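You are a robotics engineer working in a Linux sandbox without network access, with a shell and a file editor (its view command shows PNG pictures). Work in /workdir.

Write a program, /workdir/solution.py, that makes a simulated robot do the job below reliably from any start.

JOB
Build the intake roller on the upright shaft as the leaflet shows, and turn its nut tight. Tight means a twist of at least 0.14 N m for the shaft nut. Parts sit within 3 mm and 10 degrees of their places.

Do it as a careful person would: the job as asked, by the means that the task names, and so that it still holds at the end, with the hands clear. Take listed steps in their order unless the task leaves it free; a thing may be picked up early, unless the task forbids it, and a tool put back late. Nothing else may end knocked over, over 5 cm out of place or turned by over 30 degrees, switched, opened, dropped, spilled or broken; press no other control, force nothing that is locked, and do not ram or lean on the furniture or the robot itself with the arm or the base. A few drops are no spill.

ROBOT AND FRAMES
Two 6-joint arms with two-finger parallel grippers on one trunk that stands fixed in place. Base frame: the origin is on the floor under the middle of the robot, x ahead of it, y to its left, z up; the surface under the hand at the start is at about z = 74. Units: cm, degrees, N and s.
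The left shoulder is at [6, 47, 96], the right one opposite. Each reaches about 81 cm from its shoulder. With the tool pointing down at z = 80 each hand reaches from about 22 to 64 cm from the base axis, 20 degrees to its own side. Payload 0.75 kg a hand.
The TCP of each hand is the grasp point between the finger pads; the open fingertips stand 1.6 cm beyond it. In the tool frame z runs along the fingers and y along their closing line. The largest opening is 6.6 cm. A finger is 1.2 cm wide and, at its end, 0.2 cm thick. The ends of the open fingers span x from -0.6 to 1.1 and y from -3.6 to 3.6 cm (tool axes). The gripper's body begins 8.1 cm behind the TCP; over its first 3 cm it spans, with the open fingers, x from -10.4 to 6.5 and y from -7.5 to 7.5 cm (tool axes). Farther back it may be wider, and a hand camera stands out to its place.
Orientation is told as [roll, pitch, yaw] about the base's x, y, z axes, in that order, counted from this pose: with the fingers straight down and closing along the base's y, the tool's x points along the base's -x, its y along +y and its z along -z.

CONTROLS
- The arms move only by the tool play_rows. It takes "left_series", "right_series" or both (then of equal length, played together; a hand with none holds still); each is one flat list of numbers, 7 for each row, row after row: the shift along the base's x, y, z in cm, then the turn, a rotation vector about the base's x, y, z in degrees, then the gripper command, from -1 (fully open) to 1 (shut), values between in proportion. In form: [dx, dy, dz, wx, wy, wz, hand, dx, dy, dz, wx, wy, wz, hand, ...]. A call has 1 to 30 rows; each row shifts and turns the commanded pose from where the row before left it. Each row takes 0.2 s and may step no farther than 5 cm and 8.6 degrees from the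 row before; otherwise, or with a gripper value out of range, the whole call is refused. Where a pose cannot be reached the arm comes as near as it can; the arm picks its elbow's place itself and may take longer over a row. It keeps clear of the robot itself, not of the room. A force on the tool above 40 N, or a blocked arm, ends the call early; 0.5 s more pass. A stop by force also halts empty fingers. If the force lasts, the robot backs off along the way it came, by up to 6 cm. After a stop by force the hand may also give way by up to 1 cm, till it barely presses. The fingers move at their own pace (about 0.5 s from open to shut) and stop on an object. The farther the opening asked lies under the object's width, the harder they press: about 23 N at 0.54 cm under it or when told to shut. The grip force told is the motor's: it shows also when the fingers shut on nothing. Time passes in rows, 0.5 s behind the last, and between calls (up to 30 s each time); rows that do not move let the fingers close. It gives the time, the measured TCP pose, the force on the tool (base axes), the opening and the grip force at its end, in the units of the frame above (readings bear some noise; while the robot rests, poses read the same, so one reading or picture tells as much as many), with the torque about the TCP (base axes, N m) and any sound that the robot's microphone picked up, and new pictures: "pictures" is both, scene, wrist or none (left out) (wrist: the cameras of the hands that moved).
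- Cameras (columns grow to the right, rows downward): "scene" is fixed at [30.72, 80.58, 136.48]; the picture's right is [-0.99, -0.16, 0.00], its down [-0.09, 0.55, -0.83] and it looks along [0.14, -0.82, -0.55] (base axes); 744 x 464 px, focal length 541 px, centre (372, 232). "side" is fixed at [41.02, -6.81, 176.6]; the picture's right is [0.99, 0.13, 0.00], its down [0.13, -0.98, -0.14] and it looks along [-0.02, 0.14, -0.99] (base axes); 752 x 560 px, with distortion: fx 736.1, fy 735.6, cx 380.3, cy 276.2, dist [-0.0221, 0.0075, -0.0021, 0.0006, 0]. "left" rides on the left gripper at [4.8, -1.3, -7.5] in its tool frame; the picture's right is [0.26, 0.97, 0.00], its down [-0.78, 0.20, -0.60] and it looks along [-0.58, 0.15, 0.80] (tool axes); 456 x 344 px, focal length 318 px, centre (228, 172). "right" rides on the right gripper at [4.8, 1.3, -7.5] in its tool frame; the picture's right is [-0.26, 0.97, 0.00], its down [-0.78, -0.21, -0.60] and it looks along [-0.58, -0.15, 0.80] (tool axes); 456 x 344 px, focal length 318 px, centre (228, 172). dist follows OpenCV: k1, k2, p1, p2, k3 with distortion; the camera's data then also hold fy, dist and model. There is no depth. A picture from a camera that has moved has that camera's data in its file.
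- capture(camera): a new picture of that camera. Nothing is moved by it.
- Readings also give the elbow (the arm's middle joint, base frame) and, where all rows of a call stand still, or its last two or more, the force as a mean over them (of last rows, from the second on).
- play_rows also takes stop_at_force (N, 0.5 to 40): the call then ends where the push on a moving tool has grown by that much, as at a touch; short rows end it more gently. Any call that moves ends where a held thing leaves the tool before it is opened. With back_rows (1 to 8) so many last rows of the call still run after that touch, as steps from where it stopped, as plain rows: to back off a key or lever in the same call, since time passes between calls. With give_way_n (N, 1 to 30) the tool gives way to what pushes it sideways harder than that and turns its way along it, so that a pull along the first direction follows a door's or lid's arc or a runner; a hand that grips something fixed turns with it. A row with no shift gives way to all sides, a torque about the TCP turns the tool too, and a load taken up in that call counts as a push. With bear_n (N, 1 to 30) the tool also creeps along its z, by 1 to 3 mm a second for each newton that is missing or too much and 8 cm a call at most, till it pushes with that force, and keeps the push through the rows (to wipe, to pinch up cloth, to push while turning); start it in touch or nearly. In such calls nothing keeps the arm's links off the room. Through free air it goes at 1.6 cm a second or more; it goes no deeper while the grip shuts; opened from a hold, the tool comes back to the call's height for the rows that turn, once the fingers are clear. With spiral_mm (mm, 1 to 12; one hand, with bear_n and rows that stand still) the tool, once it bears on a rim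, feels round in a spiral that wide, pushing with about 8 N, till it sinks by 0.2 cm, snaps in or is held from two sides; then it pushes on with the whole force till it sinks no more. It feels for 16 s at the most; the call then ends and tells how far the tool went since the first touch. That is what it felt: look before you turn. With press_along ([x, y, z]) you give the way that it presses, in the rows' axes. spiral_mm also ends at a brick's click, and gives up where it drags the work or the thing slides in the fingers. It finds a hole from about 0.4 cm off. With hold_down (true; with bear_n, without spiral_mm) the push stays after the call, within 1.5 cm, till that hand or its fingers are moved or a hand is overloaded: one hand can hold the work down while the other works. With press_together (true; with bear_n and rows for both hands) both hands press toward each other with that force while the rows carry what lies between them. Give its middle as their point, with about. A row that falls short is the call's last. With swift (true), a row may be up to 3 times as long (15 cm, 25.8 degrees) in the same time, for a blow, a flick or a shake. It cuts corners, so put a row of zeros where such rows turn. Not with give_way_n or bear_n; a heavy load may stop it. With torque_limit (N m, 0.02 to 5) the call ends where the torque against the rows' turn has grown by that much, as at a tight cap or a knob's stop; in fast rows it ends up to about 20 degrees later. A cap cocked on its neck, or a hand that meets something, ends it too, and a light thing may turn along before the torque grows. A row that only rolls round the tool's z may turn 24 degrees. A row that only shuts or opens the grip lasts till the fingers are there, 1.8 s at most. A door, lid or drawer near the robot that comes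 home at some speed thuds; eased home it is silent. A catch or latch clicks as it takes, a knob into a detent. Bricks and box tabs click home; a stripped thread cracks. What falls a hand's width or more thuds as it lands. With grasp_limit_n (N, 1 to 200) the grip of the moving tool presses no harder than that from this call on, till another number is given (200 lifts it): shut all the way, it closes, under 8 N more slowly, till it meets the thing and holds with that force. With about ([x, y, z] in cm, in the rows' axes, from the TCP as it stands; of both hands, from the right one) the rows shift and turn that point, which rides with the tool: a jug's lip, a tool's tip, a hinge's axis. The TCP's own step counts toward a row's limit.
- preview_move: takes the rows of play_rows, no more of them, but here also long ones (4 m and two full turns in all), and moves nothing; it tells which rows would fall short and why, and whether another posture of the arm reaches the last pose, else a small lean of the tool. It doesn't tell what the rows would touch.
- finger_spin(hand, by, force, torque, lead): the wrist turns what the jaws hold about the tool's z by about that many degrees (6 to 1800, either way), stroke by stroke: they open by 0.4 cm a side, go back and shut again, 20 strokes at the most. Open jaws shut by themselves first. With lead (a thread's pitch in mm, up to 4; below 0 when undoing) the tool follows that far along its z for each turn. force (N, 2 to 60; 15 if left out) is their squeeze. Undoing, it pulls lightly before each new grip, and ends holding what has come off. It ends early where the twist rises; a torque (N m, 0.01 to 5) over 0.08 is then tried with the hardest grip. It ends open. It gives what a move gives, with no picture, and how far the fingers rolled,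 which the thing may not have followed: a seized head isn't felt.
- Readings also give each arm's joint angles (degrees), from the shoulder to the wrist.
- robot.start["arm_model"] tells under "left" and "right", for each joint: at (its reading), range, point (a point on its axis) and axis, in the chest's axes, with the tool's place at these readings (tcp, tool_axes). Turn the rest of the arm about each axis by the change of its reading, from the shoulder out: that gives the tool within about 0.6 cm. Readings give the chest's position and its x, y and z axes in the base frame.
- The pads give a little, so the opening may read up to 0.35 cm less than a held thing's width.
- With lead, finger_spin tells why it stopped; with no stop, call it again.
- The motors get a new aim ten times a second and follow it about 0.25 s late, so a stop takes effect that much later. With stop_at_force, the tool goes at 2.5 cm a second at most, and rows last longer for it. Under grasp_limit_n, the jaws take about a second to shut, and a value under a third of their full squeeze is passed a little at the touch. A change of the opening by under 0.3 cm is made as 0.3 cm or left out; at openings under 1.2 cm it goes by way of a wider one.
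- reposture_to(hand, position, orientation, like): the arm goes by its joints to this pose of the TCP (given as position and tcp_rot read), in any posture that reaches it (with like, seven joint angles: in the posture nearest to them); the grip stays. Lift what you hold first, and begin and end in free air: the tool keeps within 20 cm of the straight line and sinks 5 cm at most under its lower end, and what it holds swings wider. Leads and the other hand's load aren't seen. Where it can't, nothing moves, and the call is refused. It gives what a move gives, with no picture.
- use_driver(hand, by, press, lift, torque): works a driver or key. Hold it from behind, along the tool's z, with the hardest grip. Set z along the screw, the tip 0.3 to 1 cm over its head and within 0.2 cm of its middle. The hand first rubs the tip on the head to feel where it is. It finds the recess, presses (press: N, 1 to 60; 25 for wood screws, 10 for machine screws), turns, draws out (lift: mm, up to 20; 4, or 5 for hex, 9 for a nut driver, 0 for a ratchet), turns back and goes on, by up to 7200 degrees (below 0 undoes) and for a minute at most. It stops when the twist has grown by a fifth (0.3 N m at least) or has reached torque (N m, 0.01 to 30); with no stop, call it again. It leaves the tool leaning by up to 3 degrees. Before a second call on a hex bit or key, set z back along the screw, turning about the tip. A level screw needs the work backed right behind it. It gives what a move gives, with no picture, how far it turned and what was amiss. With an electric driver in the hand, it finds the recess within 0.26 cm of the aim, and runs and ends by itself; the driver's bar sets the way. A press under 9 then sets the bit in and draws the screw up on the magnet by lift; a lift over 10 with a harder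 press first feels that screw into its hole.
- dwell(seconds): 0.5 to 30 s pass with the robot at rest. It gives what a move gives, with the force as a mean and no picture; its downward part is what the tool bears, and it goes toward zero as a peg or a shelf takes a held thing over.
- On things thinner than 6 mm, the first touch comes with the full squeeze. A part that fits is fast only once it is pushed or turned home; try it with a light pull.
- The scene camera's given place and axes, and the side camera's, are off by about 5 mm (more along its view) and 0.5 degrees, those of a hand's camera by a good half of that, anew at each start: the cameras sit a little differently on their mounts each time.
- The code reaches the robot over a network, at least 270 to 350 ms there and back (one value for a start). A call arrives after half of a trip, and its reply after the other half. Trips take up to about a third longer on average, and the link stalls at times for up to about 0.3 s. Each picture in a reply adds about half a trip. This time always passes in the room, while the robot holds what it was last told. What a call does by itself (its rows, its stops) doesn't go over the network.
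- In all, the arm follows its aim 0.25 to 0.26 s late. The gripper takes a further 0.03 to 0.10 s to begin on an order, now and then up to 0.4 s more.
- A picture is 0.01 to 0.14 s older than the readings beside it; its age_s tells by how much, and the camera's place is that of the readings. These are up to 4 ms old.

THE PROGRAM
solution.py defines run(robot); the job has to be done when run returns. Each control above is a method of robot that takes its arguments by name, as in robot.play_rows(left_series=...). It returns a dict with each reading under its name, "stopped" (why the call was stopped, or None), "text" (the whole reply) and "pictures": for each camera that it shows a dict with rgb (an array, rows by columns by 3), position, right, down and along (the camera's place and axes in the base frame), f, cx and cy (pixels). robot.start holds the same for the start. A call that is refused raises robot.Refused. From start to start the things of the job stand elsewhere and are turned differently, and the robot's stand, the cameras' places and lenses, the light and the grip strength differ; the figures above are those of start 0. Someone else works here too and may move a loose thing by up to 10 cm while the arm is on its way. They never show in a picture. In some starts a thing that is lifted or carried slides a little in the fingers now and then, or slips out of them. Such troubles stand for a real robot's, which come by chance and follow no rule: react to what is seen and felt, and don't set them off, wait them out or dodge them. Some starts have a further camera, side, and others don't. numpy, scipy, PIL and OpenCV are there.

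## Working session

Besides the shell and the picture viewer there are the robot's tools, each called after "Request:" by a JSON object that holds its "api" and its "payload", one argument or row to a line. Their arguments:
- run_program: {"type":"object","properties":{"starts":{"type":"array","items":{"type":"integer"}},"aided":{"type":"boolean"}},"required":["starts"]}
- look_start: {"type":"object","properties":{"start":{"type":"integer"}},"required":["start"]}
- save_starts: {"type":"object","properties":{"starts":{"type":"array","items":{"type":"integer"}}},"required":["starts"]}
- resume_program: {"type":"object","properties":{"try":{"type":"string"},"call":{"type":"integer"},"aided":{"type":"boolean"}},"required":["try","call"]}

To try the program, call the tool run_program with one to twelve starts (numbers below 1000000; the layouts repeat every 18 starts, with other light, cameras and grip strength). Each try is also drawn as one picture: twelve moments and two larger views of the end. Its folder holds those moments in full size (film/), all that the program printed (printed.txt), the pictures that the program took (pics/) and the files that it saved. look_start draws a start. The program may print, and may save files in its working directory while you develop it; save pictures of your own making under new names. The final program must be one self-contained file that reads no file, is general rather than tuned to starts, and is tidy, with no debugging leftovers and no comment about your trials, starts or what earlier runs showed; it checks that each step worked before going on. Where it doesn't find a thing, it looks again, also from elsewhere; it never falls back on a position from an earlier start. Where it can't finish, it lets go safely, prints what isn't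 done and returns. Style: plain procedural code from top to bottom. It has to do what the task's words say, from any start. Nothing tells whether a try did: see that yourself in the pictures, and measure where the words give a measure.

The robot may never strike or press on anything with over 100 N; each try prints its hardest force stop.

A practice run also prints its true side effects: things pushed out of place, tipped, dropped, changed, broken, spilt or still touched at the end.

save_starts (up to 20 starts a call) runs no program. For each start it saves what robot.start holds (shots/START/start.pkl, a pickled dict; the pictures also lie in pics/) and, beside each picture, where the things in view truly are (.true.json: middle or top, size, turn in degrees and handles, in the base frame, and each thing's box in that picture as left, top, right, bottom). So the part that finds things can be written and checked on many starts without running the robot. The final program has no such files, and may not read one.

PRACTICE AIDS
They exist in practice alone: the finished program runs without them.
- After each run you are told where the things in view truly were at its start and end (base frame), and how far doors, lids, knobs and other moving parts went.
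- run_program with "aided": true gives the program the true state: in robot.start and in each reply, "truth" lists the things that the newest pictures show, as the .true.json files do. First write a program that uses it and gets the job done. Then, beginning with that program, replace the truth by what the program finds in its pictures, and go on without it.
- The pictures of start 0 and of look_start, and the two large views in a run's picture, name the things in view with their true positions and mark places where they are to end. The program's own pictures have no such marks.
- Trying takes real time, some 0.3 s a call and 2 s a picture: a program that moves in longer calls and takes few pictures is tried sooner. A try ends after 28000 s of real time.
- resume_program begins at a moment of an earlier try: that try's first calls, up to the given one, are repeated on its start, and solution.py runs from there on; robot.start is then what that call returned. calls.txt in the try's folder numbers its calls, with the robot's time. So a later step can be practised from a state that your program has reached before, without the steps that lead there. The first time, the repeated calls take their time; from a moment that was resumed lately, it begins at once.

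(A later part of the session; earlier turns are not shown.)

```bash
cd /workdir && cat src/f_steps.py
```

```text
# ---------------------------------------------------------------- looking round
# Poses for the left arm as x, y, z, heading and lean; the right arm's are their mirror image.

SURVEY = [(26, 34, 104, 0, -12), (38, 34, 103, -15, -15), (36, 26, 100, 30, 22), (44, 22, 100, -20, 0),
          (42, 14, 100, -40, 28), (42, 22, 101, -110, -8), (42, 8, 100, -70, 10), (35, 13, 104, -30, -12),
          (30, 2, 101, 20, 5), (24, 6, 104, -15, -14)]
WORK_AREA = (30, 42)


def survey(robot, arms, shift=(0, 0, 0)):
    """Pictures of the whole table by both hands, which begin and end at home."""
    views = []
    for arm in arms:
        arm["grip"] = OPEN
        for x, y, z, heading, lean in SURVEY:
            play(robot, arm, [shifted(pose([x, y * arm["sign"], z], leaning(heading * arm["sign"], lean)), shift)])
            views.append(look(robot, arm))
        play(robot, arm, [home(arm)])
    return views


def get_to_know(robot, arms, scene):
    """Calibrate the arms, and find the table, the stand, the leaflet and the parts."""
    for arm in arms:
        reposture(robot, arm, home(arm))
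    views = []
    for shift in ((0, 0, 0), (-3, 4, 2)):
        views += survey(robot, arms, shift)
        for arm in arms:
            own = [view for view in views if view["side"] == arm["side"]]
            arm["clear"], arm["wood"] = clear_of_fingers(own), table_tint(own)
            for view in own:
                view["clear"], view["wood"] = arm["clear"], arm["wood"]
        scene["table"], spots = calibrate(arms, views)
        _pk.dump((arms, [slim(v) for v in views]), open('survey.pkl', 'wb'))  #DEV
        say('table', scene['table'], len(spots), *[(a['offsets'], a['shift'], a['mount'][:3, 3]) for a in arms])
        scene["shaft"] = find_stand(views, scene["table"])
        if scene["shaft"] is not None:
            break
    else:
        raise Trouble("the shaft was not found")
    scene["back"] = find_leaflet(scene, spots)
    scene["bare"] = bare_places(views, scene)
    scene["builder"] = min(arms, key=lambda arm: np.linalg.norm(arm["shoulder"] - scene["shaft"][:3, 3]))
    take_stock(views, scene, scene["shaft"][:2, 3], WORK_AREA)
    say('back', scene['back'], 'bare', len(scene['bare']), 'found', [(p['kind'], *p['frame'][:2, 3].round(1).tolist()) for p in scene['loose']])


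def measure_shaft(robot, scene):
    """Measure the shaft's tip and the turn of its flats from close by, in the postures in which it is built up."""
    arm = scene["builder"]
    tip = carry(scene["shaft"], SHAFT_TIP * UP)
    heading = bearing_of(arm, tip)
    views = []
    for roll, least in ((0, 5), (55, 5), (0, 30), (-55, 5), (25, 15), (-25, 15)):
        tools = [pose(tip + 2.2 * UP, leaning(heading, lean) @ about(2, roll)) @ pose([1.0, 0, -1.5])
                 for lean in range(least, 50, 5)]
        tool = next((tool for tool in tools if joints_for(arm, tool)[2] > 40), None)
        if tool is None:
            raise Trouble("the shaft cannot be reached")
        travel(robot, arm, scene, tool)
        views.append(look(robot, arm))
    frame, _ = fit(views, "shaft", scene["shaft"], lattice((0.5, 0.06), (0.5, 0.06), 0, 0, 0, (30, 10)), [0.5, 0.5, 0.1, 0, 0, 100])
    frame, support = fit(views, "shaft", frame, lattice((0.1, 0.05), (0.1, 0.05), (0.3, 0.06), 0, 0, (6, 3)), [0.3, 0.3, 0.2, 0, 0, 100])
    say('shaft', frame[:3, 3] - scene['shaft'][:3, 3], frame[:3, 3], yaw_of(frame), support); KEEP.extend((v, 'shaft', frame) for v in views)
    if support < 0.35:
        raise Mishap("the shaft's tip was not made out")
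    scene["shaft"] = frame
    nut = {"kind": "nut", "frame": np.eye(4)}
    rooms = [(min(len(turning_room(arm, scene, held_by(nut, 0, lean), 90)), 13), -lean) for lean in range(5, 41, 5)]
    scene["nut lean"] = -max(rooms)[1]
    say('nut lean', rooms)


def find_on_shaft(robot, scene, kind, expected):
    """The pose of a part that is on the shaft, first looked for at the expected height. None if it isn't seen."""
    arm = scene["builder"]
    arm["grip"] = OPEN
    low = stack_top(scene) - 0.3
    for height, swing in ((expected, 0), (SHAFT_TIP - 2, 30), (expected, -40)):
        tool = vantage(arm, scene, carry(scene["shaft"], (height + 1) * UP), (13, 16, 19, 22, 25, 28), swing)
        if tool is None:
            continue
        travel(robot, arm, scene, tool)
        view = look(robot, arm)
        heights = [h for h in np.arange(low, SHAFT_TIP + 0.3, 0.06) if looks_like(view, kind, on_shaft(scene, h)) > 0.25]
        say('on shaft?', kind, 'colour at expected %.2f' % looks_like(view, kind, on_shaft(scene, expected)), len(heights)); KEEP.append((view, kind, on_shaft(scene, expected)))
        if heights:
            tries = np.array([[0, 0, h, 0, 0, yaw] for h in heights for yaw in range(0, 60 if SHAPES[kind]["hex"] else 1, 6)])
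            start = on_shaft(scene, 0) @ pose([0, 0, np.median(heights)])
            frame, support = fit([view], kind, start, tries - [0, 0, np.median(heights), 0, 0, 0], [0.04, 0.04, 30, 0.5, 0.5, 300])
            say('on shaft', frame[:3, 3] - on_shaft(scene, expected)[:3, 3], round(support, 2)); KEEP[-1] = (view, kind, frame)
            if support > 0.4:
                return frame
    return None


def search(robot, arms, scene, kind):
    """Find a part again: round the place where it was last, then all over the table."""
    def known():
        return any(part["kind"] == kind for part in scene["loose"])

    point = np.r_[scene["last seen"][:2], scene["table"]]
    arm = min(arms, key=lambda arm: np.linalg.norm(true_tool(arm)[:3, 3] - point))
    arm["grip"] = OPEN
    for swing in (0, 45):
        tool = vantage(arm, scene, point, (26, 30, 34), swing)
        if tool is not None and not known():
            take_turn(robot, arms, arm, scene)
            travel(robot, arm, scene, tool)
            take_stock([look(robot, arm)], scene, point[:2], (14, 14))
    for shift in ((0, 0, 0), (-3, 5, 2), (-3, -5, 2)):
        if not known():
            for arm in arms:
                go_home(robot, arm, scene)
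            take_stock(survey(robot, arms, shift), scene, scene["shaft"][:2, 3], WORK_AREA)
    if not known():
        raise Trouble("the %s was not found" % kind)


def take_turn(robot, arms, arm, scene):
    """Clear the table for one arm."""
    for other in arms:
        if other is not arm:
            go_home(robot, other, scene)


# ---------------------------------------------------------------- picking up and setting down

def forget(scene, part):
    scene["loose"] = [other for other in scene["loose"] if other is not part]
    scene["last seen"] = part["frame"][:3, 3]


def see_part(robot, arm, scene, part, reach):
    """Measure a loose part from close by."""
    view = look(robot, arm)
    frame, support = fit_standing([view], part["kind"], part["frame"], reach)
    say('see', part['kind'], frame[:3, 3] - part['frame'][:3, 3], round(support, 2), 'colour %.2f' % looks_like(view, part['kind'], frame)); KEEP.append((view, part['kind'], frame))
    if support < 0.5:
        forget(scene, part)
        raise Mishap("the %s is not where it was" % part["kind"])
    part["frame"] = shifted(frame, (part["frame"][2, 3] - frame[2, 3]) * UP)
    return np.linalg.inv(view["tool"]) @ frame


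def see_load(robot, arm):
    """Measure how the part sits in the hand. Gives how far it has shifted there."""
    load, view = arm["load"], look(robot, arm)
    kind, before = load["kind"], view["tool"] @ load["held"]
    view["clear"] = np.ones_like(view["clear"])
    axes, pivot = view["tool"][:3, :3], SHAPES[kind]["height"] / 2
    frame, support = fit([view], kind, before, lattice((0.06, 0.03), 0, 0, 0, 0, 0), [0.04, 0.04, 0.04, 0.5, 1, 2], axes, pivot)
    wide, wide_support = fit([view], kind, before, lattice((0.9, 0.09), 0, (0.9, 0.15), 0, (32, 8), 0),
                             [1, 0.1, 1, 2, 30, 8], axes, pivot)
    say('load', kind, 'tight', (np.linalg.inv(view['tool']) @ frame - load['held'])[:3, 3], round(support, 2), 'wide', (np.linalg.inv(view['tool']) @ wide - load['held'])[:3, 3], turn_of(wide[:3, :3] @ before[:3, :3].T) @ axes, round(wide_support, 2), 'held', load['held'][:3, 3], arm['width'])
    if wide_support > support + 0.1:
        frame, support = wide, wide_support
    KEEP.append((view, kind, frame))
    if support < 0.4:
        raise Mishap("the %s sits askew in the hand" % kind)
    load["held"] = np.linalg.inv(view["tool"]) @ frame
    return np.linalg.norm(frame[:3, 3] - before[:3, 3])


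def pick(robot, arm, scene, part, heading, lean):
    kind = part["kind"]
    say('PICK', kind, arm['side'], round(wrap(heading)), lean)

    def tool_for(rise):
        turn_on = wrap(yaw_of(part["frame"]) + 30 - heading, 60) if kind == "star" else 0
        return shifted(grasp_pose(part["frame"], kind, heading + turn_on, lean), rise * UP)

    set_opening(arm, opening_for(kind))
    travel(robot, arm, scene, tool_for(4))
    see_part(robot, arm, scene, part, 0.8)
    for rise in (3.2, SHAPES[kind]["height"] + 0.5):
        steer(robot, arm, tool_for(rise))
    see_part(robot, arm, scene, part, 0.4)
    for rise in (1.1, 0.5, 0):
        left = steer(robot, arm, tool_for(rise))
        if left[2] < -0.7:
            forget(scene, part)
            raise Mishap("the fingers met something at the %s" % kind)
    if np.linalg.norm(left) > 0.2:
        steer(robot, arm, tool_for(0))
    shut(robot, arm, 20)
    if not holds(arm, kind):
        forget(scene, part)
        raise Mishap("the fingers missed the %s" % kind)
    arm["load"] = {"kind": kind, "held": see_part(robot, arm, scene, part, 0.5)}
    forget(scene, part)
    height = part["frame"][2, 3] - scene["table"]
    steer(robot, arm, shifted(true_tool(arm), (4 if height < 1 else SHAFT_TIP + 1.5 - height) * UP), learn=0)
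    see_load(robot, arm)


def set_down(robot, arm, scene):
    """Stand the held part on a free place."""
    load = arm["load"]
    tool = resting_pose(arm, scene, load["kind"], load["held"], true_tool(arm)[:3, 3])
    if tool is None:
        raise Trouble("there is no place to set the %s down" % load["kind"])
    frame = tool @ load["held"]
    say('SET DOWN', load['kind'], frame[:3, 3])
    travel(robot, arm, scene, shifted(tool, 4 * UP))
    see_load(robot, arm)
    for rise in (2.5, 1.3, 0.6, 0):
        steer(robot, arm, shifted(frame, rise * UP) @ np.linalg.inv(load["held"]))
    let_go(robot, arm, opening_for(load["kind"]))
    scene["loose"].append({"kind": load["kind"], "frame": frame})
    steer(robot, arm, shifted(true_tool(arm), 4 * UP), learn=0)


def fetch(robot, arms, scene, kind):
    """Get a part into the builder's hand, by way of a nearer place if it lies out of the builder's reach."""
    builder = scene["builder"]
    for _ in range(3):
        search(robot, arms, scene, kind)
        parts = [part for part in scene["loose"] if part["kind"] == kind]
        plans = [(direct_grasp(builder, scene, part), part) for part in parts]
        best = best_of((*plan, part) for plan, part in plans if plan is not None)
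        if best is not None:
            take_turn(robot, arms, builder, scene)
            return pick(robot, builder, scene, best[3], best[1], best[2])
        arm, heading, lean = relay_grasp(arms, scene, parts[0])
        take_turn(robot, arms, arm, scene)
        pick(robot, arm, scene, parts[0], heading, lean)
        set_down(robot, arm, scene)
    raise Trouble("the %s cannot be brought within reach" % kind)


# ---------------------------------------------------------------- building

def bring_over_tip(robot, arm, scene, yaw):
    """Bring the held part to just above the shaft's tip, in line with it. Gives the tool's pose for a height and a yaw."""
    def tool_for(height, turned=yaw):
        return on_shaft(scene, height, turned) @ np.linalg.inv(arm["load"]["held"])

    travel(robot, arm, scene, tool_for(SHAFT_TIP + 2))
    for _ in range(4):
        see_load(robot, arm)
        for rise in (1.5, 1.0, 0.5):
            steer(robot, arm, tool_for(SHAFT_TIP + rise))
        moved = see_load(robot, arm)
        left = steer(robot, arm, tool_for(SHAFT_TIP + (0.1 if moved < 0.15 else 2)))
        if moved < 0.15 and np.hypot(*left[:2]) < 0.15:
            break
        steer(robot, arm, tool_for(SHAFT_TIP + 2))
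    return tool_for


def load_height(arm, scene):
    return (true_tool(arm) @ arm["load"]["held"])[2, 3] - scene["shaft"][2, 3]


def slide_on(robot, arm, scene):
    """Thread the held part over the tip, lower it as far as the hand can follow, and let it go."""
    kind = arm["load"]["kind"]
    placing = best_yaw(arm, scene, kind, arm["load"]["held"])
    if placing is None:
        raise Mishap("the %s has shifted too far in the hand" % kind)
    seat = stack_top(scene)
    for twist in (0, 4, -4, None):
        if twist is None:
            raise Mishap("the %s does not go onto the shaft" % kind)
        tool_for = bring_over_tip(robot, arm, scene, placing[1] + twist)
        for height in np.linspace(SHAFT_TIP - 0.4, max(HEX_TOP - 0.9, seat), 5):
            if steer(robot, arm, tool_for(height), learn=0.3 * (height > HEX_TOP + 0.5))[2] < -0.6:
                break
        see_load(robot, arm)
        say('entered', load_height(arm, scene))
        if load_height(arm, scene) < HEX_TOP - 0.2:
            break
        steer(robot, arm, shifted(true_tool(arm), (SHAFT_TIP + 2 - load_height(arm, scene)) * UP), learn=0)
    boxes, balls = hand_boxes(FULL_OPENING)[:len(BODY)], obstacles(dict(scene, stack=[]))
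    while height > seat + 0.1:
        height = max(height - 1.2, seat + 0.05)
        if clearance(arm, scene, joints_for(arm, tool_for(height)), boxes, balls) < 0.7:
            break
        if steer(robot, arm, tool_for(height), learn=0)[2] < -0.6:
            break
    say('release', load_height(arm, scene), seat)
    let_go(robot, arm, opening_for(kind))
    rise_clear(robot, arm, scene)


def rise_clear(robot, arm, scene):
    """Go straight up till the fingers are above the shaft, or clear of the things on the table."""
    tool = true_tool(arm)
    if np.linalg.norm((tool[:3, 3] - scene["shaft"][:3, 3])[:2]) < 4.5:
        rise = scene["shaft"][2, 3] + SHAFT_TIP + 3.3 - tool[2, 3]
    else:
        rise = scene["table"] + 6 - tool[2, 3]
    path = [joints_for(arm, shifted(tool, step * UP)) for step in np.linspace(0, rise, 2 + int(abs(rise) / 2))[1:]]
    if rise > 0.2:
        follow(robot, arm, [joints for joints in path if joints[2] > 20], rest=1)


def start_nut(robot, arm, scene):
    """Set the held nut on the thread, turn it as far as the hand can go, and let it go."""
    yaws = turning_room(arm, scene, arm["load"]["held"], 180)
    if not len(yaws):
        raise Mishap("the nut has shifted too far in the hand")
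    for _ in range(5):
        tool_for = bring_over_tip(robot, arm, scene, yaws[0])
        for height in (NUT_START - 0.05, NUT_START - 0.3):
            steer(robot, arm, tool_for(height), learn=0)
        see_load(robot, arm)
        off = (true_tool(arm) @ arm["load"]["held"])[:3, 3] - on_shaft(scene, NUT_START)[:3, 3]
        say('nut set', off, len(yaws))
        if np.hypot(*off[:2]) < 0.12 and off[2] < 0.15:
            follow(robot, arm, [joints_for(arm, tool_for(NUT_START - 0.3, yaw)) for yaw in yaws[1:]])
            steer(robot, arm, tool_for(NUT_START, yaws[-1]), learn=0)
            let_go(robot, arm, opening_for("nut"))
            return rise_clear(robot, arm, scene)
        steer(robot, arm, shifted(true_tool(arm), 2 * UP), learn=0)
    raise Mishap("the nut does not find the thread")


def nut_height(robot, arm, scene, expected):
    """The height of the nut on the shaft, seen between the open fingers."""
    view = look(robot, arm)
    view["clear"] = np.ones_like(view["clear"])
    frame, support = fit([view], "nut", on_shaft(scene, expected), lattice(0, 0, (0.4, 0.04), 0, 0, 0), [0.03, 0.03, 1, 2, 2, 0])
    say('nut at', frame[:3, 3] - scene['shaft'][:3, 3], round(support, 2)); KEEP.append((view, 'nut', frame))
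    if support < 0.4:
        raise Mishap("the nut is not on the shaft")
    return frame[2, 3] - scene["shaft"][2, 3]


def tighten(robot, arm, scene, height):
    """Run the nut down stroke by stroke, till the hardest grip slips on it. Gives the twist that it bears."""
    held = held_by({"kind": "nut", "frame": pose([0, 0, 0.1])}, 0, scene["nut lean"]) @ pose([0, 0, 0.08])
    yaws = turning_room(arm, scene, held, 120)

    def tool_for(level, yaw):
        return on_shaft(scene, level, yaw) @ np.linalg.inv(held)

    set_opening(arm, opening_for("nut"))
    travel(robot, arm, scene, tool_for(height + 2, yaws[0]))
    for rise in (1.3, 0.6):
        steer(robot, arm, tool_for(height + rise, yaws[0]))
    turned, since_seen, twists = 0.0, 360.0, []
    while turned < 14 * 360 and len(twists) < 12:
        for _ in range(3):
            if np.linalg.norm(steer(robot, arm, tool_for(height, yaws[0]), learn=0.4)) < 0.15:
                break
        if since_seen >= 360:
            height, since_seen = nut_height(robot, arm, scene, height), 0.0
        started = height < NUT_START - 0.15
        shut(robot, arm, HARD_GRIP if started else 15)
        if not holds(arm, "nut"):
            raise Mishap("the fingers missed the nut")
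        for last in range(4, len(yaws) + 3, 4):
            piece = yaws[last - 3:last + 1]
            follow(robot, arm, [joints_for(arm, tool_for(height - 0.2 * (not started), yaw)) for yaw in piece])
            say('  turned %d twist %.2f' % (turned + yaws[0] - piece[-1], arm['twist']), 'err', 10 * (tool_for(height, piece[-1]) - true_tool(arm))[:3, 3], arm['width'])
            if arm["twist"] > 0.11:
                break
        stroke = yaws[0] - piece[-1]
        twists = twists + [arm["twist"]] if arm["twist"] > 0.11 and started else []
        let_go(robot, arm, opening_for("nut"))
        if len(twists) >= 3 and np.median(twists[-3:]) > TIGHT + 0.03:
            break
        turned, since_seen = turned + stroke, since_seen + stroke
        height -= PITCH * stroke / 360 * (not twists)
        follow(robot, arm, [joints_for(arm, tool_for(height, yaw)) for yaw in yaws[yaws > piece[-1]][::-1]])
    height = nut_height(robot, arm, scene, height)
    rise_clear(robot, arm, scene)
    if height > stack_top(scene) + 0.25:
        raise Mishap("the nut has not come down on the bearing")
    if max(twists, default=0) < TIGHT:
        raise Mishap("the nut is not tight")
    return max(twists)


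def recover(robot, arms, scene):
    """After a mishap: lift the hands clear, and set down what they still hold."""
    for arm in arms:
        load = arm["load"]
        if load is not None:
            scene["last seen"] = true_tool(arm)[:3, 3]
        if load is None or not holds(arm, load["kind"]):
            let_go(robot, arm, min(arm["width"] + 1.8, FULL_OPENING) if arm["width"] > 1 else 4)
        rise_clear(robot, arm, scene)
        if arm["load"] is not None:
            set_down(robot, arm, scene)


def add_part(robot, arms, scene, kind):
    """Put the next part on the shaft and see that it has come to its place; the nut is also turned tight."""
    builder, seat = scene["builder"], stack_top(scene)
    maybe_on = shaken = False
    for attempt in range(12):
        scene["whim"] = 0.15 * attempt
        try:
            if shaken:
                recover(robot, arms, scene)
            frame = None
            if maybe_on:
                take_turn(robot, arms, builder, scene)
                frame = find_on_shaft(robot, scene, kind, NUT_START if kind == "nut" else seat)
            if frame is not None:
                height = frame[2, 3] - scene["shaft"][2, 3]
                if kind == "nut":
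                    print("The nut bears a twist of %.2f N m." % tighten(robot, builder, scene, height))
                if kind == "nut" or height < seat + 0.3:
                    scene["stack"].append({"kind": kind, "frame": on_shaft(scene, seat)})
                    return
                scene["loose"].insert(0, {"kind": kind, "frame": frame})
            maybe_on = shaken = False
            fetch(robot, arms, scene, kind)
            maybe_on = True
            (start_nut if kind == "nut" else slide_on)(robot, builder, scene)
        except Mishap as mishap:
            print("Trying again: %s." % mishap)
            say('MISHAP', mishap)
            shaken = True
    raise Trouble("the %s could not be put in its place" % kind)
```

```bash
cd /workdir && cat src/e_plan.py src/t_main.py src/dev.py
```

```text
# ---------------------------------------------------------------- keeping clear
# Boxes (x, x, y, y, z, z) in the tool's frame; a finger's are counted outwards from its pad.

BODY = [(-3.4, 2.8, -7.5, 7.5, -12, -8.1), (-3, 3, -3, 3, -22, -12), (-10.6, -5.5, -2.4, 2.4, -13, -8),
        (-6, -2, -2, 2, -13.5, -10), (3.7, 6.6, -2.6, 2.6, -10, -6.8)]
FINGER = [(-2.5, 2.5, 0, 4, -8.1, -5.5), (-2.3, 2.6, 0, 2.5, -5.5, -2), (-1.2, 1.7, 0, 1.2, -2, 0.6),
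          (-0.6, 1.1, 0, 0.4, 0.6, 1.6)]
DECK_EDGE, DECK_TOP = 15.0, 83.3
YAW_STEP = 7.5
JOINT_RANGE = np.array([[-170, -20, 29, -150, 20, -168], [170, 105, 150, 150, 120, 168]])


def hand_boxes(width):
    one = np.array(FINGER) + np.array([0, 0, 1, 1, 0, 0]) * width / 2
    other = one[:, [0, 1, 3, 2, 4, 5]] * [1, 1, -1, -1, 1, 1]
    return np.vstack([BODY, one[:2], other[:2], one[2:], other[2:]]).reshape(-1, 3, 2)


def obstacles(scene, leave=None):
    """Balls (x, y, z, radius) that fill the shaft with its stack, the loose parts and the deck's edge."""
    x, y, z = scene["shaft"][:3, 3]
    balls = [[(x, y, z + h, 0.75) for h in np.arange(SHAFT_TIP - 0.7, 0, -0.7)],
             [(DECK_EDGE - 0.5, k, DECK_TOP - 0.5, 0.6) for k in np.arange(-60, 60, 1.5)],
             [(x + i, y + j, z + 0.3, 0.6) for i in np.linspace(-3.6, 3.6, 6) for j in np.linspace(-3.6, 3.6, 6)]]
    for part in scene["loose"] + scene["stack"]:
        if part is not leave:
            shape = SHAPES[part["kind"]]
            rim = carry(part["frame"], ring(shape["radius"] - 0.4, shape["height"] - 0.4, 14)[:, :3])
            balls.append(np.c_[rim, np.full(len(rim), 0.5)])
    return np.vstack(balls)


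def in_reach(joints):
    return bool(np.all((joints >= JOINT_RANGE[0]) & (joints <= JOINT_RANGE[1])))


def clearance(arm, scene, joints, boxes, balls):
    """The least gap between hand or forearm and the surroundings; the fingertips may come near the table."""
    tool, elbow = forward(arm, joints + arm["offsets"])
    tool = shifted(tool, arm["shift"])
    local = carry(np.linalg.inv(tool), balls[:, :3])
    near = np.linalg.norm(local - [0, 0, -8], axis=1) < 20
    beyond = abs(local[near, None] - boxes.mean(axis=2)) - np.ptp(boxes, axis=2) / 2
    gaps = np.linalg.norm(np.maximum(beyond, 0), axis=2) - balls[near, 3:]
    forearm = np.linspace(elbow, tool[:3, 3] - arm["links"][2] * tool[:3, 2], 12)
    corners = carry(tool, np.stack([boxes[:, range(3), list(k)] for k in np.ndindex(2, 2, 2)], axis=1))
    heights = corners[..., 2] - scene["table"]
    board = (leaflet_foot(scene, corners[..., 1]) + LEAFLET_SLOPE * heights - corners[..., 0]) / np.hypot(1, LEAFLET_SLOPE)
    return min(gaps.min(initial=9), np.linalg.norm(forearm - balls[0, :3], axis=1).min() - 5,
               heights[:len(BODY) + 4].min(), heights.min() + 2, np.maximum(board, heights - LEAFLET_HEIGHT).min())


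def joint_path(arm, stations, step=3.0):
    """Joint readings along straight lines between the stations, at most a step or 7 degrees apart."""
    path = []
    for a, b in zip(stations, stations[1:]):
        tools = np.array([forward(arm, q)[0] for q in np.linspace(a, b, 5)])
        length = np.linalg.norm(np.diff(tools[:, :3, 3], axis=0), axis=1).max() * 4
        angle = np.linalg.norm(turn_of(tools[1:, :3, :3] @ tools[:-1, :3, :3].transpose(0, 2, 1)), axis=1).max() * 4
        path += list(np.linspace(a, b, 2 + int(max(length / step, angle / 7)))[1:])
    return path


def find_route(arm, scene, start, goal, boxes, leave=None):
    """A clear path between two joint readings: straight, or by way of points higher up. None if there is none."""
    balls = obstacles(scene, leave)
    ends = [clearance(arm, scene, joints, boxes, balls) for joints in (start, goal)]
    top = scene["table"] + SHAFT_TIP + 7
    detours = []
    for joints in (start, goal):
        tool = tool_at(arm, joints)
        rise = max(top - tool[2, 3], 1.0)
        shifts = [rise * UP] + [rise * UP + far * about(2, way)[:, 0] for far in (5, 10) for way in range(0, 360, 45)]
        detours.append([q for q in (joints_for(arm, shifted(tool, shift)) for shift in shifts) if in_reach(q)])

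    def clear(stations):
        path = joint_path(arm, stations, 1.5)
        for joints in path:
            wanted = min([2.5] + [gap - 0.1 + 0.1 * np.linalg.norm(joints - end)
                                  for gap, end in zip(ends, (start, goal))])
            if clearance(arm, scene, joints, boxes, balls) < wanted:
                return False
        return True

    if clear([start, goal]):
        return [start, goal]
    out = next((q for q in detours[0] if clear([start, q])), None)
    back = next((q for q in detours[1] if clear([q, goal])), None)
    for vias in ([out], [back], [out, back], [out, joints_for(arm, home(arm)), back]):
        if all(via is not None for via in vias) and clear([start, *vias, goal]):
            return [start, *vias, goal]
    return None


def home(arm):
    return pose([24, 38 * arm["sign"], 106], leaning(0, 0))


def own_boxes(arm):
    """The hand's boxes, and one for the part that it holds."""
    boxes = hand_boxes(arm["width"])
    if arm["load"] is None:
        return boxes
    shape = SHAPES[arm["load"]["kind"]]
    rims = carry(arm["load"]["held"], np.vstack([ring(shape["radius"], z, 12)[:, :3] for z in (0, shape["height"])]))
    return np.concatenate([boxes, [np.c_[rims.min(axis=0), rims.max(axis=0)]]])


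def travel(robot, arm, scene, tool):
    """Go to a true pose by a clear path."""
    if arm["unsure"]:
        reposture(robot, arm, arm["aim"])
    stations = find_route(arm, scene, inverse(arm, arm["read"]), joints_for(arm, tool), own_boxes(arm))
    if stations is None:
        raise Mishap("there is no clear path for the %s arm" % arm["side"])
    say('travel', len(stations), tool[:3, 3])
    follow(robot, arm, joint_path(arm, stations))


def go_home(robot, arm, scene):
    if np.linalg.norm(true_tool(arm)[:3, 3] - home(arm)[:3, 3]) > 3:
        travel(robot, arm, scene, home(arm))


# ---------------------------------------------------------------- choosing poses

def grasp_pose(frame, kind, heading, lean):
    """The tool's pose with the fingertips round a part, just above its underside."""
    axes = leaning(heading, lean)
    c, s = np.cos(np.radians(lean)), abs(np.sin(np.radians(lean)))
    middle = max(SHAPES[kind]["height"] / 2, 0.6)
    return pose(frame[:3, 3] + middle * UP - (0.3 + 1.6 * c + 0.7 * s - middle) / c * axes[:, 2], axes)


def opening_for(kind):
    return min(2 * SHAPES[kind]["radius"] + 1.8, FULL_OPENING)


def on_shaft(scene, height, yaw=0.0):
    return pose(scene["shaft"][:3, 3] + height * UP, about(2, yaw))


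def stack_top(scene):
    return COLLAR_TOP + sum(SHAPES[part["kind"]]["height"] for part in scene["stack"])


def bearing_of(arm, point):
    return np.degrees(np.arctan2(*(point - arm["shoulder"])[1::-1]))


def rating(arm, scene, tool, rises, boxes, balls, bend=0):
    """How good a pose is, raised by each of the rises: roomy and well within reach. None if it won't do."""
    all_joints = [joints_for(arm, shifted(tool, rise * UP)) for rise in rises]
    if not all(in_reach(joints) and joints[2] > bend for joints in all_joints):
        return None
    gap = min(clearance(arm, scene, joints, boxes, balls) for joints in all_joints)
    if gap < 0.6:
        return None
    joints = all_joints[-1]
    return min(gap, 2.0) + min(joints[2], 45) / 8 + min(joints[4], 45) / 30 - abs(joints[5]) / 150


def best_of(options):
    """The best of some tuples that begin with a rating, or None."""
    return max((option for option in options if option[0] is not None), key=lambda option: option[0], default=None)


def vantage(arm, scene, point, distances, swing=0):
    """A clear pose from which the camera looks down on a point, from the first distance that allows it."""
    boxes, balls = hand_boxes(FULL_OPENING), obstacles(scene)
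    for distance in distances:
        target = carry(arm["camera"], distance * np.array([0, -0.2, 0.98]))
        options = []
        for heading in bearing_of(arm, point) + swing + np.array([0, -25, 25, -50, 50]):
            for lean in range(-10, 41, 10):
                tool = pose(point - leaning(heading, lean) @ target, leaning(heading, lean))
                rate = rating(arm, scene, tool, (0,), boxes, balls)
                if rate is not None and clearance(arm, scene, joints_for(arm, tool), boxes, balls) > 1.8:
                    options.append((rate - abs(lean - 5) / 20, tool))
        if options:
            return best_of(options)[1]
    return None


def grasps(arm, scene, part, leans):
    """The usable (rating, heading, lean) for a loose part, the best first."""
    kind, frame = part["kind"], part["frame"]
    boxes, balls = hand_boxes(opening_for(kind)), obstacles(scene, part)
    headings = yaw_of(frame) + 30 + np.arange(0, 360, 60 if kind == "star" else 15)
    found = [(rating(arm, scene, grasp_pose(frame, kind, heading, lean), (0, 4), boxes, balls), heading, lean)
             for heading in headings for lean in leans]
    return sorted([(rate - abs(lean) / 20 + scene["whim"] * np.sin(heading + lean + scene["whim"]), heading, lean)
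                   for rate, heading, lean in found if rate is not None], reverse=True)


def held_by(part, heading, lean):
    return np.linalg.inv(grasp_pose(part["frame"], part["kind"], heading, lean)) @ part["frame"]


def best_yaw(arm, scene, kind, held):
    """The (rating, yaw) at which a part, held so, goes onto the shaft best. None if it can't be taken there."""
    boxes, balls = hand_boxes(2 * SHAPES[kind]["radius"]), obstacles(scene)
    yaws = yaw_of(scene["shaft"]) + np.arange(0, 360, 60 if SHAPES[kind]["hex"] else 15)
    return best_of((rating(arm, scene, on_shaft(scene, SHAFT_TIP + 0.5, yaw) @ np.linalg.inv(held), (0, 1.5),
                           boxes, balls, 33), yaw) for yaw in yaws)


def turning_room(arm, scene, held, most):
    """The longest run of falling yaws, up to so many degrees, through which the nut can be turned."""
    boxes, balls = hand_boxes(opening_for("nut")), obstacles(scene)[1:]
    yaws = np.arange(360, -360, -YAW_STEP)
    rates = [rating(arm, scene, on_shaft(scene, NUT_START, yaw) @ np.linalg.inv(held), (0,), boxes, balls, 36)
             for yaw in yaws[:len(yaws) // 2]] * 2
    for count in range(int(most / YAW_STEP) + 1, 6, -1):
        runs = [(min(rates[k:k + count]), k) for k in range(len(yaws) - count) if None not in rates[k:k + count]]
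        if runs:
            return yaws[max(runs)[1]:][:count]
    return yaws[:0]


def direct_grasp(arm, scene, part):
    """The best (rating, heading, lean) with which the arm can both pick a part up and put it on the shaft."""
    leans = range(scene["nut lean"] if part["kind"] == "nut" else 0, max(31, scene["nut lean"] + 1), 5)
    options, found = grasps(arm, scene, part, leans), []
    for lean in leans:
        for rate, heading, _ in [option for option in options if option[2] == lean][:4]:
            placing = best_yaw(arm, scene, part["kind"], held_by(part, heading, lean))
            if placing is not None:
                found.append((rate + placing[0], heading, lean))
    return best_of(found)


def resting_pose(arm, scene, kind, held, near):
    """A pose that sets a part, held so, on a free place from which the builder can take it to the shaft."""
    builder = scene["builder"]
    taken = [(scene["shaft"][:3, 3], 11)] + [(part["frame"][:3, 3], 7) for part in scene["loose"]]
    places = [p for p in scene["bare"] if p[0] > DECK_EDGE + 9 and all(np.linalg.norm(p - q) > room for q, room in taken)]
    places.sort(key=lambda p: np.linalg.norm(p - near) + 3 * max(np.hypot(*(p - builder["shoulder"])[:2]), 52))
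    boxes, balls = hand_boxes(opening_for(kind)), obstacles(scene)
    for place in places:
        frames = [pose(place, about(2, yaw)) for yaw in range(0, 360, 20)]
        best = best_of((rating(arm, scene, frame @ np.linalg.inv(held), (0, 4), boxes, balls, 35), frame)
                       for frame in frames)
        if best is not None and direct_grasp(builder, scene, {"kind": kind, "frame": best[1]}):
            return best[1] @ np.linalg.inv(held)
    return None


def relay_grasp(arms, scene, part):
    """An arm, a heading and a lean with which a part can be brought within the builder's reach."""
    without = dict(scene, loose=[other for other in scene["loose"] if other is not part])
    options = [(*option, k) for k, arm in enumerate(arms) for lean in range(0, 41, 5)
               for option in grasps(arm, scene, part, [lean])[:1]]
    for _, heading, lean, k in sorted(options, reverse=True):
        if resting_pose(arms[k], without, part["kind"], held_by(part, heading, lean), part["frame"][:3, 3]) is not None:
            return arms[k], heading, lean
    raise Trouble("the %s cannot be reached" % part["kind"])


def run(robot):
    robot = Spy(robot)  #DEV
    arms = [make_arm(robot.start, side) for side in ("left", "right")]
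    scene = {"loose": [], "stack": [], "whim": 0.0}
    try:
        get_to_know(robot, arms, scene)
        scene["last seen"] = scene["shaft"][:3, 3]
        measure_shaft(robot, scene)
        for k, kind in enumerate(ORDER):
            checkpoint(robot, str(k), (arms, scene))  #DEV
            add_part(robot, arms, scene, kind)
        for arm in arms:
            go_home(robot, arm, scene)
    except (Trouble, Mishap) as trouble:
        print("Not done:", trouble)
    finally:
        finish(robot)
import pickle as _pk, time as _tm
class Spy:
    """dev only: logs all calls"""
    def __init__(s, robot):
        s._r = robot; s.start = robot.start; s.log = [('start', {}, robot.start)]; s.Refused = robot.Refused
    def __getattr__(s, name):
        f = getattr(s._r, name)
        def g(**kw):
            r = f(**kw); s.log.append((name, kw, r)); return r
        return g
    def save(s):
        for _, _, r in s.log:
            for p in (r.get('pictures') or {}).values():
                p['rgb'] = np.asarray(p['rgb'])
        _pk.dump(s.log, open('log.pkl', 'wb'))
_f = []
def say(*a):
    if not _f: _f.append(open('dbg.txt', 'w'))
    print(*a, file=_f[0], flush=True)
np.set_printoptions(precision=2, suppress=True, linewidth=200)
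KEEP = []
def checkpoint(robot, name, state):
    base = _BASE[0]
    say('CHECKPOINT', name, base + len(robot.log) - 1)
    _pk.dump(state, open('ck_%s.pkl' % name, 'wb'))
_BASE = [0]
def finish(robot):
    KEEP[:] = [(slim(v), k, f) for v, k, f in KEEP]
    _pk.dump(KEEP, open('keep.pkl', 'wb')); robot.save()
def extra(r): return [l[:200] for l in r['text'].split('\n') if not l.startswith(('right', 'chest', 'left', 'time'))]
def slim(v): return {k: x for k, x in v.items() if k in ('rgb', 'f', 'side', 'wood', 'centre', 'clear', 'joints', 'tool', 'pose')}
```

```bash
cd /workdir && cat src/d_vision.py src/d_wfind.py
```

```text
# ---------------------------------------------------------------- the parts' shapes
# A part's frame has its origin in the middle of its underside, z up and x towards a flat of its bore.

def ring(radius, z, count=36):
    """Edge samples of a circle, as rows of point and tangent."""
    a = np.linspace(0, 2 * np.pi, count, endpoint=False)
    return np.c_[radius * np.cos(a), radius * np.sin(a), np.full(count, z), -np.sin(a), np.cos(a), np.zeros(count)]


def line(a, b, count):
    a, b = np.array(a, float), np.array(b, float)
    return np.c_[a + np.outer((np.arange(count) + 0.7) / (count + 0.4), b - a),
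                 np.tile((b - a) / np.linalg.norm(b - a), (count, 1))]


def repeated(corners, z, count, times=6):
    """Edge samples of a level chain of corners that is repeated round the axis."""
    chain = np.vstack([line([*a, z], [*b, z], count) for a, b in zip(corners, corners[1:])])
    return np.vstack([(chain.reshape(-1, 3) @ about(2, 360 * k / times).T).reshape(-1, 6) for k in range(times)])


def hexagon(apothem, z, count=6):
    return repeated([(apothem, -apothem / np.sqrt(3)), (apothem, apothem / np.sqrt(3))], z, count)


def wall(radius, low, high, eye):
    """What shows of an upright cylinder below its top: the near half of its foot and its two flanks."""
    foot = ring(radius, low)
    edges = [foot[foot[:, :2] @ eye[:2] > 1.05 * radius ** 2]]
    if np.hypot(*eye[:2]) > 1.5 * radius and high - low > 0.4:
        for way in (-1, 1):
            a = np.arctan2(eye[1], eye[0]) + way * np.arccos(radius / np.hypot(*eye[:2]))
            x, y = radius * np.cos(a), radius * np.sin(a)
            edges.append(line([x, y, low], [x, y, high], 4))
    return np.vstack(edges)


ORDER = ["pulley", "spacer", "wheel", "spacer", "star", "spacer", "wheel", "bearing", "nut"]
BORE = 0.675
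STAR_ARM = [(1.0, -0.53), (2.75, -0.24), (2.86, 0.0), (2.75, 0.24), (1.0, 0.53)]
WINDOW = [(1.24, -0.37), (1.24, 0.37), (2.01, 0.83), (2.17, 0.0), (2.01, -0.83), (1.24, -0.37)]
SHAPES = {
    "pulley": {"radius": 2.15, "height": 1.7, "hex": True, "walls": [(2.15, 0.0, 0.12)],
               "top": np.vstack([ring(2.15, 1.7, 48), hexagon(BORE, 1.7, 7)])},
    "spacer": {"radius": 1.1, "height": 1.6, "hex": False, "walls": [(1.1, 0.0, 1.6)],
               "top": np.vstack([ring(1.1, 1.6), ring(0.8, 1.6)])},
    "wheel": {"radius": 2.54, "height": 2.0, "hex": True, "walls": [(2.54, 0.0, 2.0)],
              "top": np.vstack([ring(2.54, 2.0, 48), hexagon(BORE, 2.0, 5), repeated(WINDOW, 2.0, 3)])},
    "star": {"radius": 2.88, "height": 1.4, "hex": True, "walls": [],
             "top": np.vstack([repeated(STAR_ARM[:2], 1.4, 8), repeated(STAR_ARM[1:4], 1.4, 1),
                               repeated(STAR_ARM[3:], 1.4, 8), hexagon(BORE, 1.4, 5)])},
    "bearing": {"radius": 1.43, "height": 0.9, "hex": True, "walls": [(1.58, 0.0, 0.15)],
                "top": np.vstack([ring(1.41, 0.9), ring(1.21, 0.9), ring(0.92, 0.9), hexagon(BORE, 0.9, 7)])},
    "nut": {"radius": 1.28, "height": 1.3, "hex": False, "walls": [(1.27, 0.3, 1.3)],
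            "top": np.vstack([ring(1.27, 1.3, 48), ring(0.415, 1.3, 24)])},
}
PLATE, SHAFT_FLAT, STUB_RADIUS = 4.1, 0.635, 0.38
COLLAR_TOP, HEX_TOP, SHAFT_TIP = 3.6, 16.05, 17.4
NUT_START, PITCH, TIGHT, HARD_GRIP = 17.2, 0.125, 0.14, 40
LEAFLET_SLOPE, LEAFLET_HEIGHT = 0.55, 27.0


def outline(kind, eye):
    """The edges of a part that show from the eye, both in the part's frame."""
    if kind == "plate":
        return np.vstack([repeated([(PLATE, -PLATE), (PLATE, PLATE)], 0.6, 20, 4), ring(1.3, COLLAR_TOP, 24)])
    if kind == "shaft":
        corners = np.array([about(2, 30 + 60 * k)[:2, 0] for k in range(6)]) * SHAFT_FLAT / np.cos(np.pi / 6)
        across = np.cross(np.c_[corners, np.zeros(6)], eye)[:, 2] / np.linalg.norm(corners - eye[:2], axis=1)
        shown = {np.argmax(across), np.argmin(across), *np.flatnonzero(corners @ eye[:2] > 0.3 * np.hypot(*eye[:2]))}
        rim = hexagon(SHAFT_FLAT, HEX_TOP, 5)
        return np.vstack([line([*corners[k], HEX_TOP - 5], [*corners[k], HEX_TOP], 16) for k in shown]
                         + [rim[rim[:, :2] @ eye[:2] > 0], ring(0.25, SHAFT_TIP, 16),
                            wall(STUB_RADIUS, HEX_TOP + 0.3, SHAFT_TIP - 0.2, eye)[-8:]])
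    shape = SHAPES[kind]
    return np.vstack([shape["top"]] + [wall(*cylinder, eye) for cylinder in shape["walls"]])


# ---------------------------------------------------------------- fitting a shape to pictures

def sample(image, pixels, outside=0):
    """Interpolate an image at an array of pixels."""
    flat = pixels.reshape(-1, 2)
    rows = np.resize(flat, (-(-len(flat) // 1024), 1024, 2)).astype(np.float32)
    values = cv2.remap(image, rows, None, cv2.INTER_LINEAR, borderValue=(outside,) * 4)
    return values.reshape(-1, *image.shape[2:])[:len(flat)].reshape(pixels.shape[:-1] + image.shape[2:])


def edge_strength(view, pixels, normals):
    """How sharply the picture changes across the given normals, more than along them."""
    if "slopes" not in view:
        soft = cv2.GaussianBlur(np.sqrt(view["rgb"].astype(np.float32) + 4), (0, 0), 0.9)
        view["slopes"] = [cv2.Sobel(soft, -1, 1, 0) / 8, cv2.Sobel(soft, -1, 0, 1) / 8]
    x, y = (sample(slope, pixels) for slope in view["slopes"])
    across = np.linalg.norm(x * normals[..., :1] + y * normals[..., 1:], axis=-1)
    along = np.linalg.norm(y * normals[..., :1] - x * normals[..., 1:], axis=-1)
    return np.maximum(across - 0.7 * along, 0)


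def in_sight(view, pixels):
    return sample(view["clear"].astype(np.float32), pixels) > 0.99


def draw(view, edges, frames):
    """The pixels and normals of edge samples, for each of several poses of their part."""
    points = edges[:, :3] @ frames[:, :3, :3].transpose(0, 2, 1) + frames[:, None, :3, 3]
    pixels = project(view, points)
    along = project(view, points + 0.02 * edges[:, 3:] @ frames[:, :3, :3].transpose(0, 2, 1)) - pixels
    return pixels, along[..., ::-1] * [-1, 1] / (np.linalg.norm(along, axis=-1, keepdims=True) + 1e-9)


def edges_for(view, kind, frame):
    return outline(kind, carry(np.linalg.inv(frame), view["pose"][:3, 3]))


def nudged(frame, changes, axes=np.eye(3), pivot=0.0):
    """Poses shifted along and turned about the axes, by rows of six, round a point on the part's own axis."""
    changes = np.atleast_2d(changes)
    frames = np.tile(np.eye(4), (len(changes), 1, 1))
    frames[:, :3, :3] = turn(changes[:, 3:] @ axes.T) @ frame[:3, :3]
    frames[:, :3, 3] = carry(frame, pivot * UP) + changes[:, :3] @ axes.T - pivot * frames[:, :3, 2]
    return frames


def lattice(*ranges):
    """All rows of six within the given (half width, step) pairs; 0 stands for no range."""
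    steps = [np.arange(-round(r[0] / r[1]), round(r[0] / r[1]) + 1) * r[1] if r else [0.0] for r in ranges]
    return np.stack(np.meshgrid(*steps), axis=-1).reshape(-1, 6)


def edge_score(views, kind, frames):
    """For each pose: how much of the outline lies on edges in the pictures, from 0 to 1."""
    total, count = np.zeros(len(frames)), np.full(len(frames), 5.0)
    for view in views:
        pixels, normals = draw(view, edges_for(view, kind, frames[len(frames) // 2]), frames)
        strength, seen = edge_strength(view, pixels, normals), in_sight(view, pixels)
        total += (seen * strength / (strength + 0.25)).sum(axis=1)
        count += seen.sum(axis=1)
    return total / count


def refine(views, kind, frame, change, spread, axes=np.eye(3), pivot=0.0):
    """Draw the outline onto the nearest edges. Gives the change of pose and the share of edges found."""
    spread = np.maximum(spread, 1e-4)
    change, found = np.array(change, float), np.zeros(1)
    for span in (3.0, 2.5, 2.0, 1.5, 1.5, 1.5):
        frames = nudged(frame, change + np.vstack([np.zeros(6), np.eye(6) * 0.01]), axes, pivot)
        steps = np.linspace(-span, span, 25)
        slopes, gaps, peaks = [], [], []
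        for view in views:
            pixels, normals = draw(view, edges_for(view, kind, frames[0]), frames)
            seen = in_sight(view, pixels[0])
            if not seen.any():
                continue
            pixels, normal = pixels[:, seen], normals[0, seen]
            profile = edge_strength(view, pixels[0][:, None] + steps[:, None] * normal[:, None], normal[:, None])
            summit = np.zeros(profile.shape, bool)
            summit[:, 1:-1] = (profile[:, 1:-1] >= profile[:, 2:]) & (profile[:, 1:-1] > profile[:, :-2])
            best = np.argmax(summit * np.sqrt(profile) * np.exp(-0.5 * (steps / span) ** 2), axis=1)
            peaks.append((summit * profile)[np.arange(len(best)), best])
            gaps.append(steps[best])
            slopes.append(((pixels[1:] - pixels[0]) * normal).sum(axis=2).T / 0.01)
        if not slopes:
            break
        slope, gap, peak = np.vstack(slopes), np.concatenate(gaps), np.concatenate(peaks)
        weight = peak / (peak + 0.25) / (1 + (gap / (0.4 * span)) ** 2) * 0.5
        change += np.linalg.solve(slope.T @ (slope * weight[:, None]) + np.diag(spread ** -2.0),
                                  slope.T @ (weight * gap) - change / spread ** 2)
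        found = (peak > 0.1) & (abs(gap) < 1.0)
    return change, found.mean()


def fit(views, kind, frame, changes, spread, axes=np.eye(3), pivot=0.0):
    """The best of the tried changes of a part's pose, refined. Gives the pose and the share of edges found."""
    scores = np.concatenate([edge_score(views, kind, nudged(frame, some, axes, pivot))
                             for some in np.array_split(changes, 1 + len(changes) // 1500)])
    change, support = refine(views, kind, frame, changes[np.argmax(scores)], spread, axes, pivot)
    return nudged(frame, change, axes, pivot)[0], support


def yaw_of(frame):
    return np.degrees(np.arctan2(frame[1, 0], frame[0, 0]))


# ---------------------------------------------------------------- finding things by their colour
# A tint is log(red / green), log(blue / green) and log(green), counted from those of the bare table.
# For each thing: the tint of its top, the spread of that tint, and the radii between which it shows.

LOOKS = {
    "wheel": ((-0.70, -0.17, -0.2), (0.18, 0.20, 0.60), (0.7, 2.4)),
    "star": ((0.37, -0.33, -0.3), (0.13, 0.20, 0.60), (0.7, 1.7)),
    "pulley": ((-0.16, 0.33, 0.1), (0.08, 0.11, 0.45), (0.9, 2.0)),
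    "nut": ((0.04, -0.42, -0.25), (0.10, 0.15, 0.50), (0.5, 1.15)),
    "spacer": ((-0.05, 0.15, -1.2), (0.15, 0.25, 0.35), (0.5, 1.0)),
    "bearing": ((0.08, 0.27, -0.25), (0.22, 0.11, 0.45), (0.75, 1.35)),
    "plate": ((-0.24, 0.43, -0.65), (0.14, 0.18, 0.50), (1.5, 3.9)),
    "table": ((0.0, 0.0, -0.1), (0.07, 0.11, 0.60), (0.0, 5.0)),
}
SHAPES_BY_COLOUR = list(LOOKS)[:6]
CELL = 0.2


def tints(rgb):
    red, green, blue = np.log(cv2.GaussianBlur(rgb.astype(np.float32), (0, 0), 0.7) + 6).transpose(2, 0, 1)
    return np.dstack([red - green, blue - green, green])


def table_tint(views):
    """The hue of the wooden table in the pictures of one camera: the commonest of the bright, warm ones."""
    found = np.vstack([tints(view["rgb"])[::4, ::4].reshape(-1, 3) for view in views])
    found = found[(found[:, 1] < np.percentile(found[:, 1], 40)) & (found[:, 2] > np.percentile(found[:, 2], 30))]
    return np.median(found[:, :2], axis=0)


def likeness(view, kind):
    """For each pixel, from 0 to 1, how much its colour is that of the thing."""
    if "tints" not in view:
        found = tints(view["rgb"]) - np.r_[view["wood"], 0].astype(np.float32)
        wooden = np.linalg.norm(found[..., :2], axis=2) < 0.1
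        found[..., 2] -= np.percentile(found[..., 2][wooden] if wooden.mean() > 0.02 else found[..., 2], 60)
        view["tints"] = found
    if kind not in view:
        tint, spread, _ = LOOKS[kind]
        view[kind] = np.exp(-0.5 * (((view["tints"] - tint) / spread) ** 2).sum(axis=2)).astype(np.float32)
    return view[kind]


def ring_mean(image, weight, inner, outer):
    steps = np.arange(-int(outer / CELL), int(outer / CELL) + 1) * CELL
    radii = np.hypot(steps[:, None], steps)
    mask = ((radii >= inner) & (radii <= outer)).astype(np.float32)
    total, count = (cv2.filter2D(layer, -1, mask / mask.sum(), borderType=cv2.BORDER_CONSTANT)
                    for layer in (image * weight, weight))
    return total / np.maximum(count, 0.7)


def colour_map(views, kind, middle, size, height):
    """A level grid round the middle, how much each cell looks like the thing and like the table, and if it was seen."""
    xs, ys = (np.arange(c - half, c + half, CELL) for c, half in zip(middle, size))
    grid = np.stack([*np.meshgrid(xs, ys, indexing="ij"), np.full((len(xs), len(ys)), height)], axis=-1)
    total = np.zeros((len(xs), len(ys), 3), np.float32)
    for view in views:
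        pixels = project(view, grid)
        layers = np.dstack([likeness(view, kind), likeness(view, "table"), np.ones(view["clear"].shape, np.float32)])
        weight = in_sight(view, pixels) / ((grid - view["pose"][:3, 3]) ** 2).sum(axis=2)
        total += weight[..., None] * sample(layers, pixels)
    like, wood, seen = (total / (total[..., 2:] + 1e-9)).transpose(2, 0, 1)
    return grid, like, wood, seen


def blobs(views, kind, middle, size, table):
    """The (score, place) of patches with a thing's colour and size, the best first."""
    radius, height = (PLATE + 0.6, 0.6) if kind == "plate" else (SHAPES[kind]["radius"], SHAPES[kind]["height"])
    grid, like, wood, seen = colour_map(views, kind, middle, size, table + height)
    score = ring_mean(like, seen, *LOOKS[kind][2]) - ring_mean(like, seen, radius + 0.4, radius + 1.4)
    score *= np.clip(0.4 + ring_mean(wood, seen, radius + 0.8, radius + 2), 0, 1)
    width = 2 * int(radius / CELL) + 1
    peaks = (score > 0.15) & (score == cv2.dilate(score, np.ones((width, width))))
    return sorted(((s, np.r_[p[:2], table]) for s, p in zip(score[peaks], grid[peaks])), key=lambda b: -b[0])[:8]


def looks_like(view, kind, frame, thing=None):
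    """How much the top of a part at this pose has its own colour, or that of another thing; 0 where it is hidden."""
    face = np.vstack([ring(r, SHAPES[kind]["height"], 16)[:, :3] for r in np.linspace(*LOOKS[kind][2], 5)[1:-1]])
    pixels = project(view, carry(frame, face))
    return (sample(likeness(view, thing or kind), pixels) * in_sight(view, pixels)).mean()


def nearest_views(views, point, count=6):
    showing = [view for view in views if in_sight(view, project(view, [point + UP]))[0]]
    return sorted(showing, key=lambda view: np.linalg.norm(view["pose"][:3, 3] - point))[:count]


def fit_standing(views, kind, frame, reach=0.4):
    """The pose of a part that stands near the given one, and the share of its edges found."""
    tries = lattice((reach, 0.08), (reach, 0.08), 0, 0, 0, (30, 6) if SHAPES[kind]["hex"] else 0)
    return fit(views, kind, frame, tries, [2, 2, 0.08, 0, 0, 100])


def is_taken(scene, place, but=None):
    """Whether the stand or a known part is at a place on the table."""
    return (abs(place - scene["shaft"][:3, 3])[:2].max() < PLATE + 0.5 or place[0] > leaflet_foot(scene, place[1])
            or any(np.linalg.norm((place - part["frame"][:3, 3])[:2]) < SHAPES[part["kind"]]["radius"] + 0.6
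                   for part in scene["loose"] if part is not but))


def leaflet_foot(scene, y):
    return scene["back"][0] + scene["back"][1] * np.clip(y - scene["shaft"][1, 3], -25, 25)


def find_leaflet(scene, spots):
    """The foot of the leaflet behind the shaft, as its x there and its slope along y."""
    x, y, z = (spots - scene["shaft"][:3, 3]).T
    foot = spots[:, 0] - LEAFLET_SLOPE * z
    behind = (z > 2.5) & (x > 10) & (abs(y) < 22)
    if behind.sum() < 15:
        return np.array([scene["shaft"][0, 3] + 16, 0.0])
    line = least_squares(lambda p: np.r_[p[0] + p[1] * y[behind] - foot[behind], 5 * p[1]],
                         [np.median(foot[behind]), 0], loss="cauchy", f_scale=0.5).x
    return line - [0.4, 0]


def find_stand(views, table):
    """The pose of the shaft's stand: the blue plate that has the shaft rising from its middle."""
    found = []
    for score, place in blobs(views, "plate", (42, 0), (24, 42), table)[:3]:
        near = nearest_views(views, place, 10)
        frame, support = fit(near, "plate", pose(place), lattice((0.8, 0.1), (0.8, 0.1), 0, 0, 0, (4, 2)), [2, 2, 0.05, 0, 0, 3])
        say('plate', round(score, 2), frame[:3, 3], round(support, 2))
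        found.append((score * support, frame))
    if not found or max(rate for rate, _ in found) < 0.1:
        return None
    return max(found, key=lambda f: f[0])[1]


def find_parts(views, scene, kind, middle, size):
    """The parts of a kind that stand in the given area and are not yet known, the surest first."""
    found = []
    for score, place in blobs(views, kind, middle, size, scene["table"]):
        if not is_taken(scene, place):
            frame, support = fit_standing(nearest_views(views, place), kind, pose(place))
            say('  blob', kind, round(score, 2), frame[:3, 3], round(support, 2))
            if support > 0.5:
                found.append((score * support, {"kind": kind, "frame": frame}))
    return [part for _, part in sorted(found, key=lambda f: -f[0])]


def take_stock(views, scene, middle, size):
    """Forget the parts in whose place the bare table shows, and find those that are missing."""
    scene["loose"] = [part for part in scene["loose"] if np.mean(
        [0] + [looks_like(view, part["kind"], part["frame"], "table")
               for view in nearest_views(views, part["frame"][:3, 3], 3)] * 9) < 0.35]
    for kind in SHAPES_BY_COLOUR:
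        missing = ORDER.count(kind) - [part["kind"] for part in scene["loose"] + scene["stack"]].count(kind)
        if missing > 0:
            scene["loose"] += find_parts(views, scene, kind, middle, size)[:missing]


def bare_places(views, scene):
    """Places with bare table all round them."""
    grid, _, wood, seen = colour_map(views, "table", scene["shaft"][:2, 3], (25, 25), scene["table"])
    return grid[::12, ::12][ring_mean(wood, seen, 0, 4.5)[::12, ::12] > 0.5]
```

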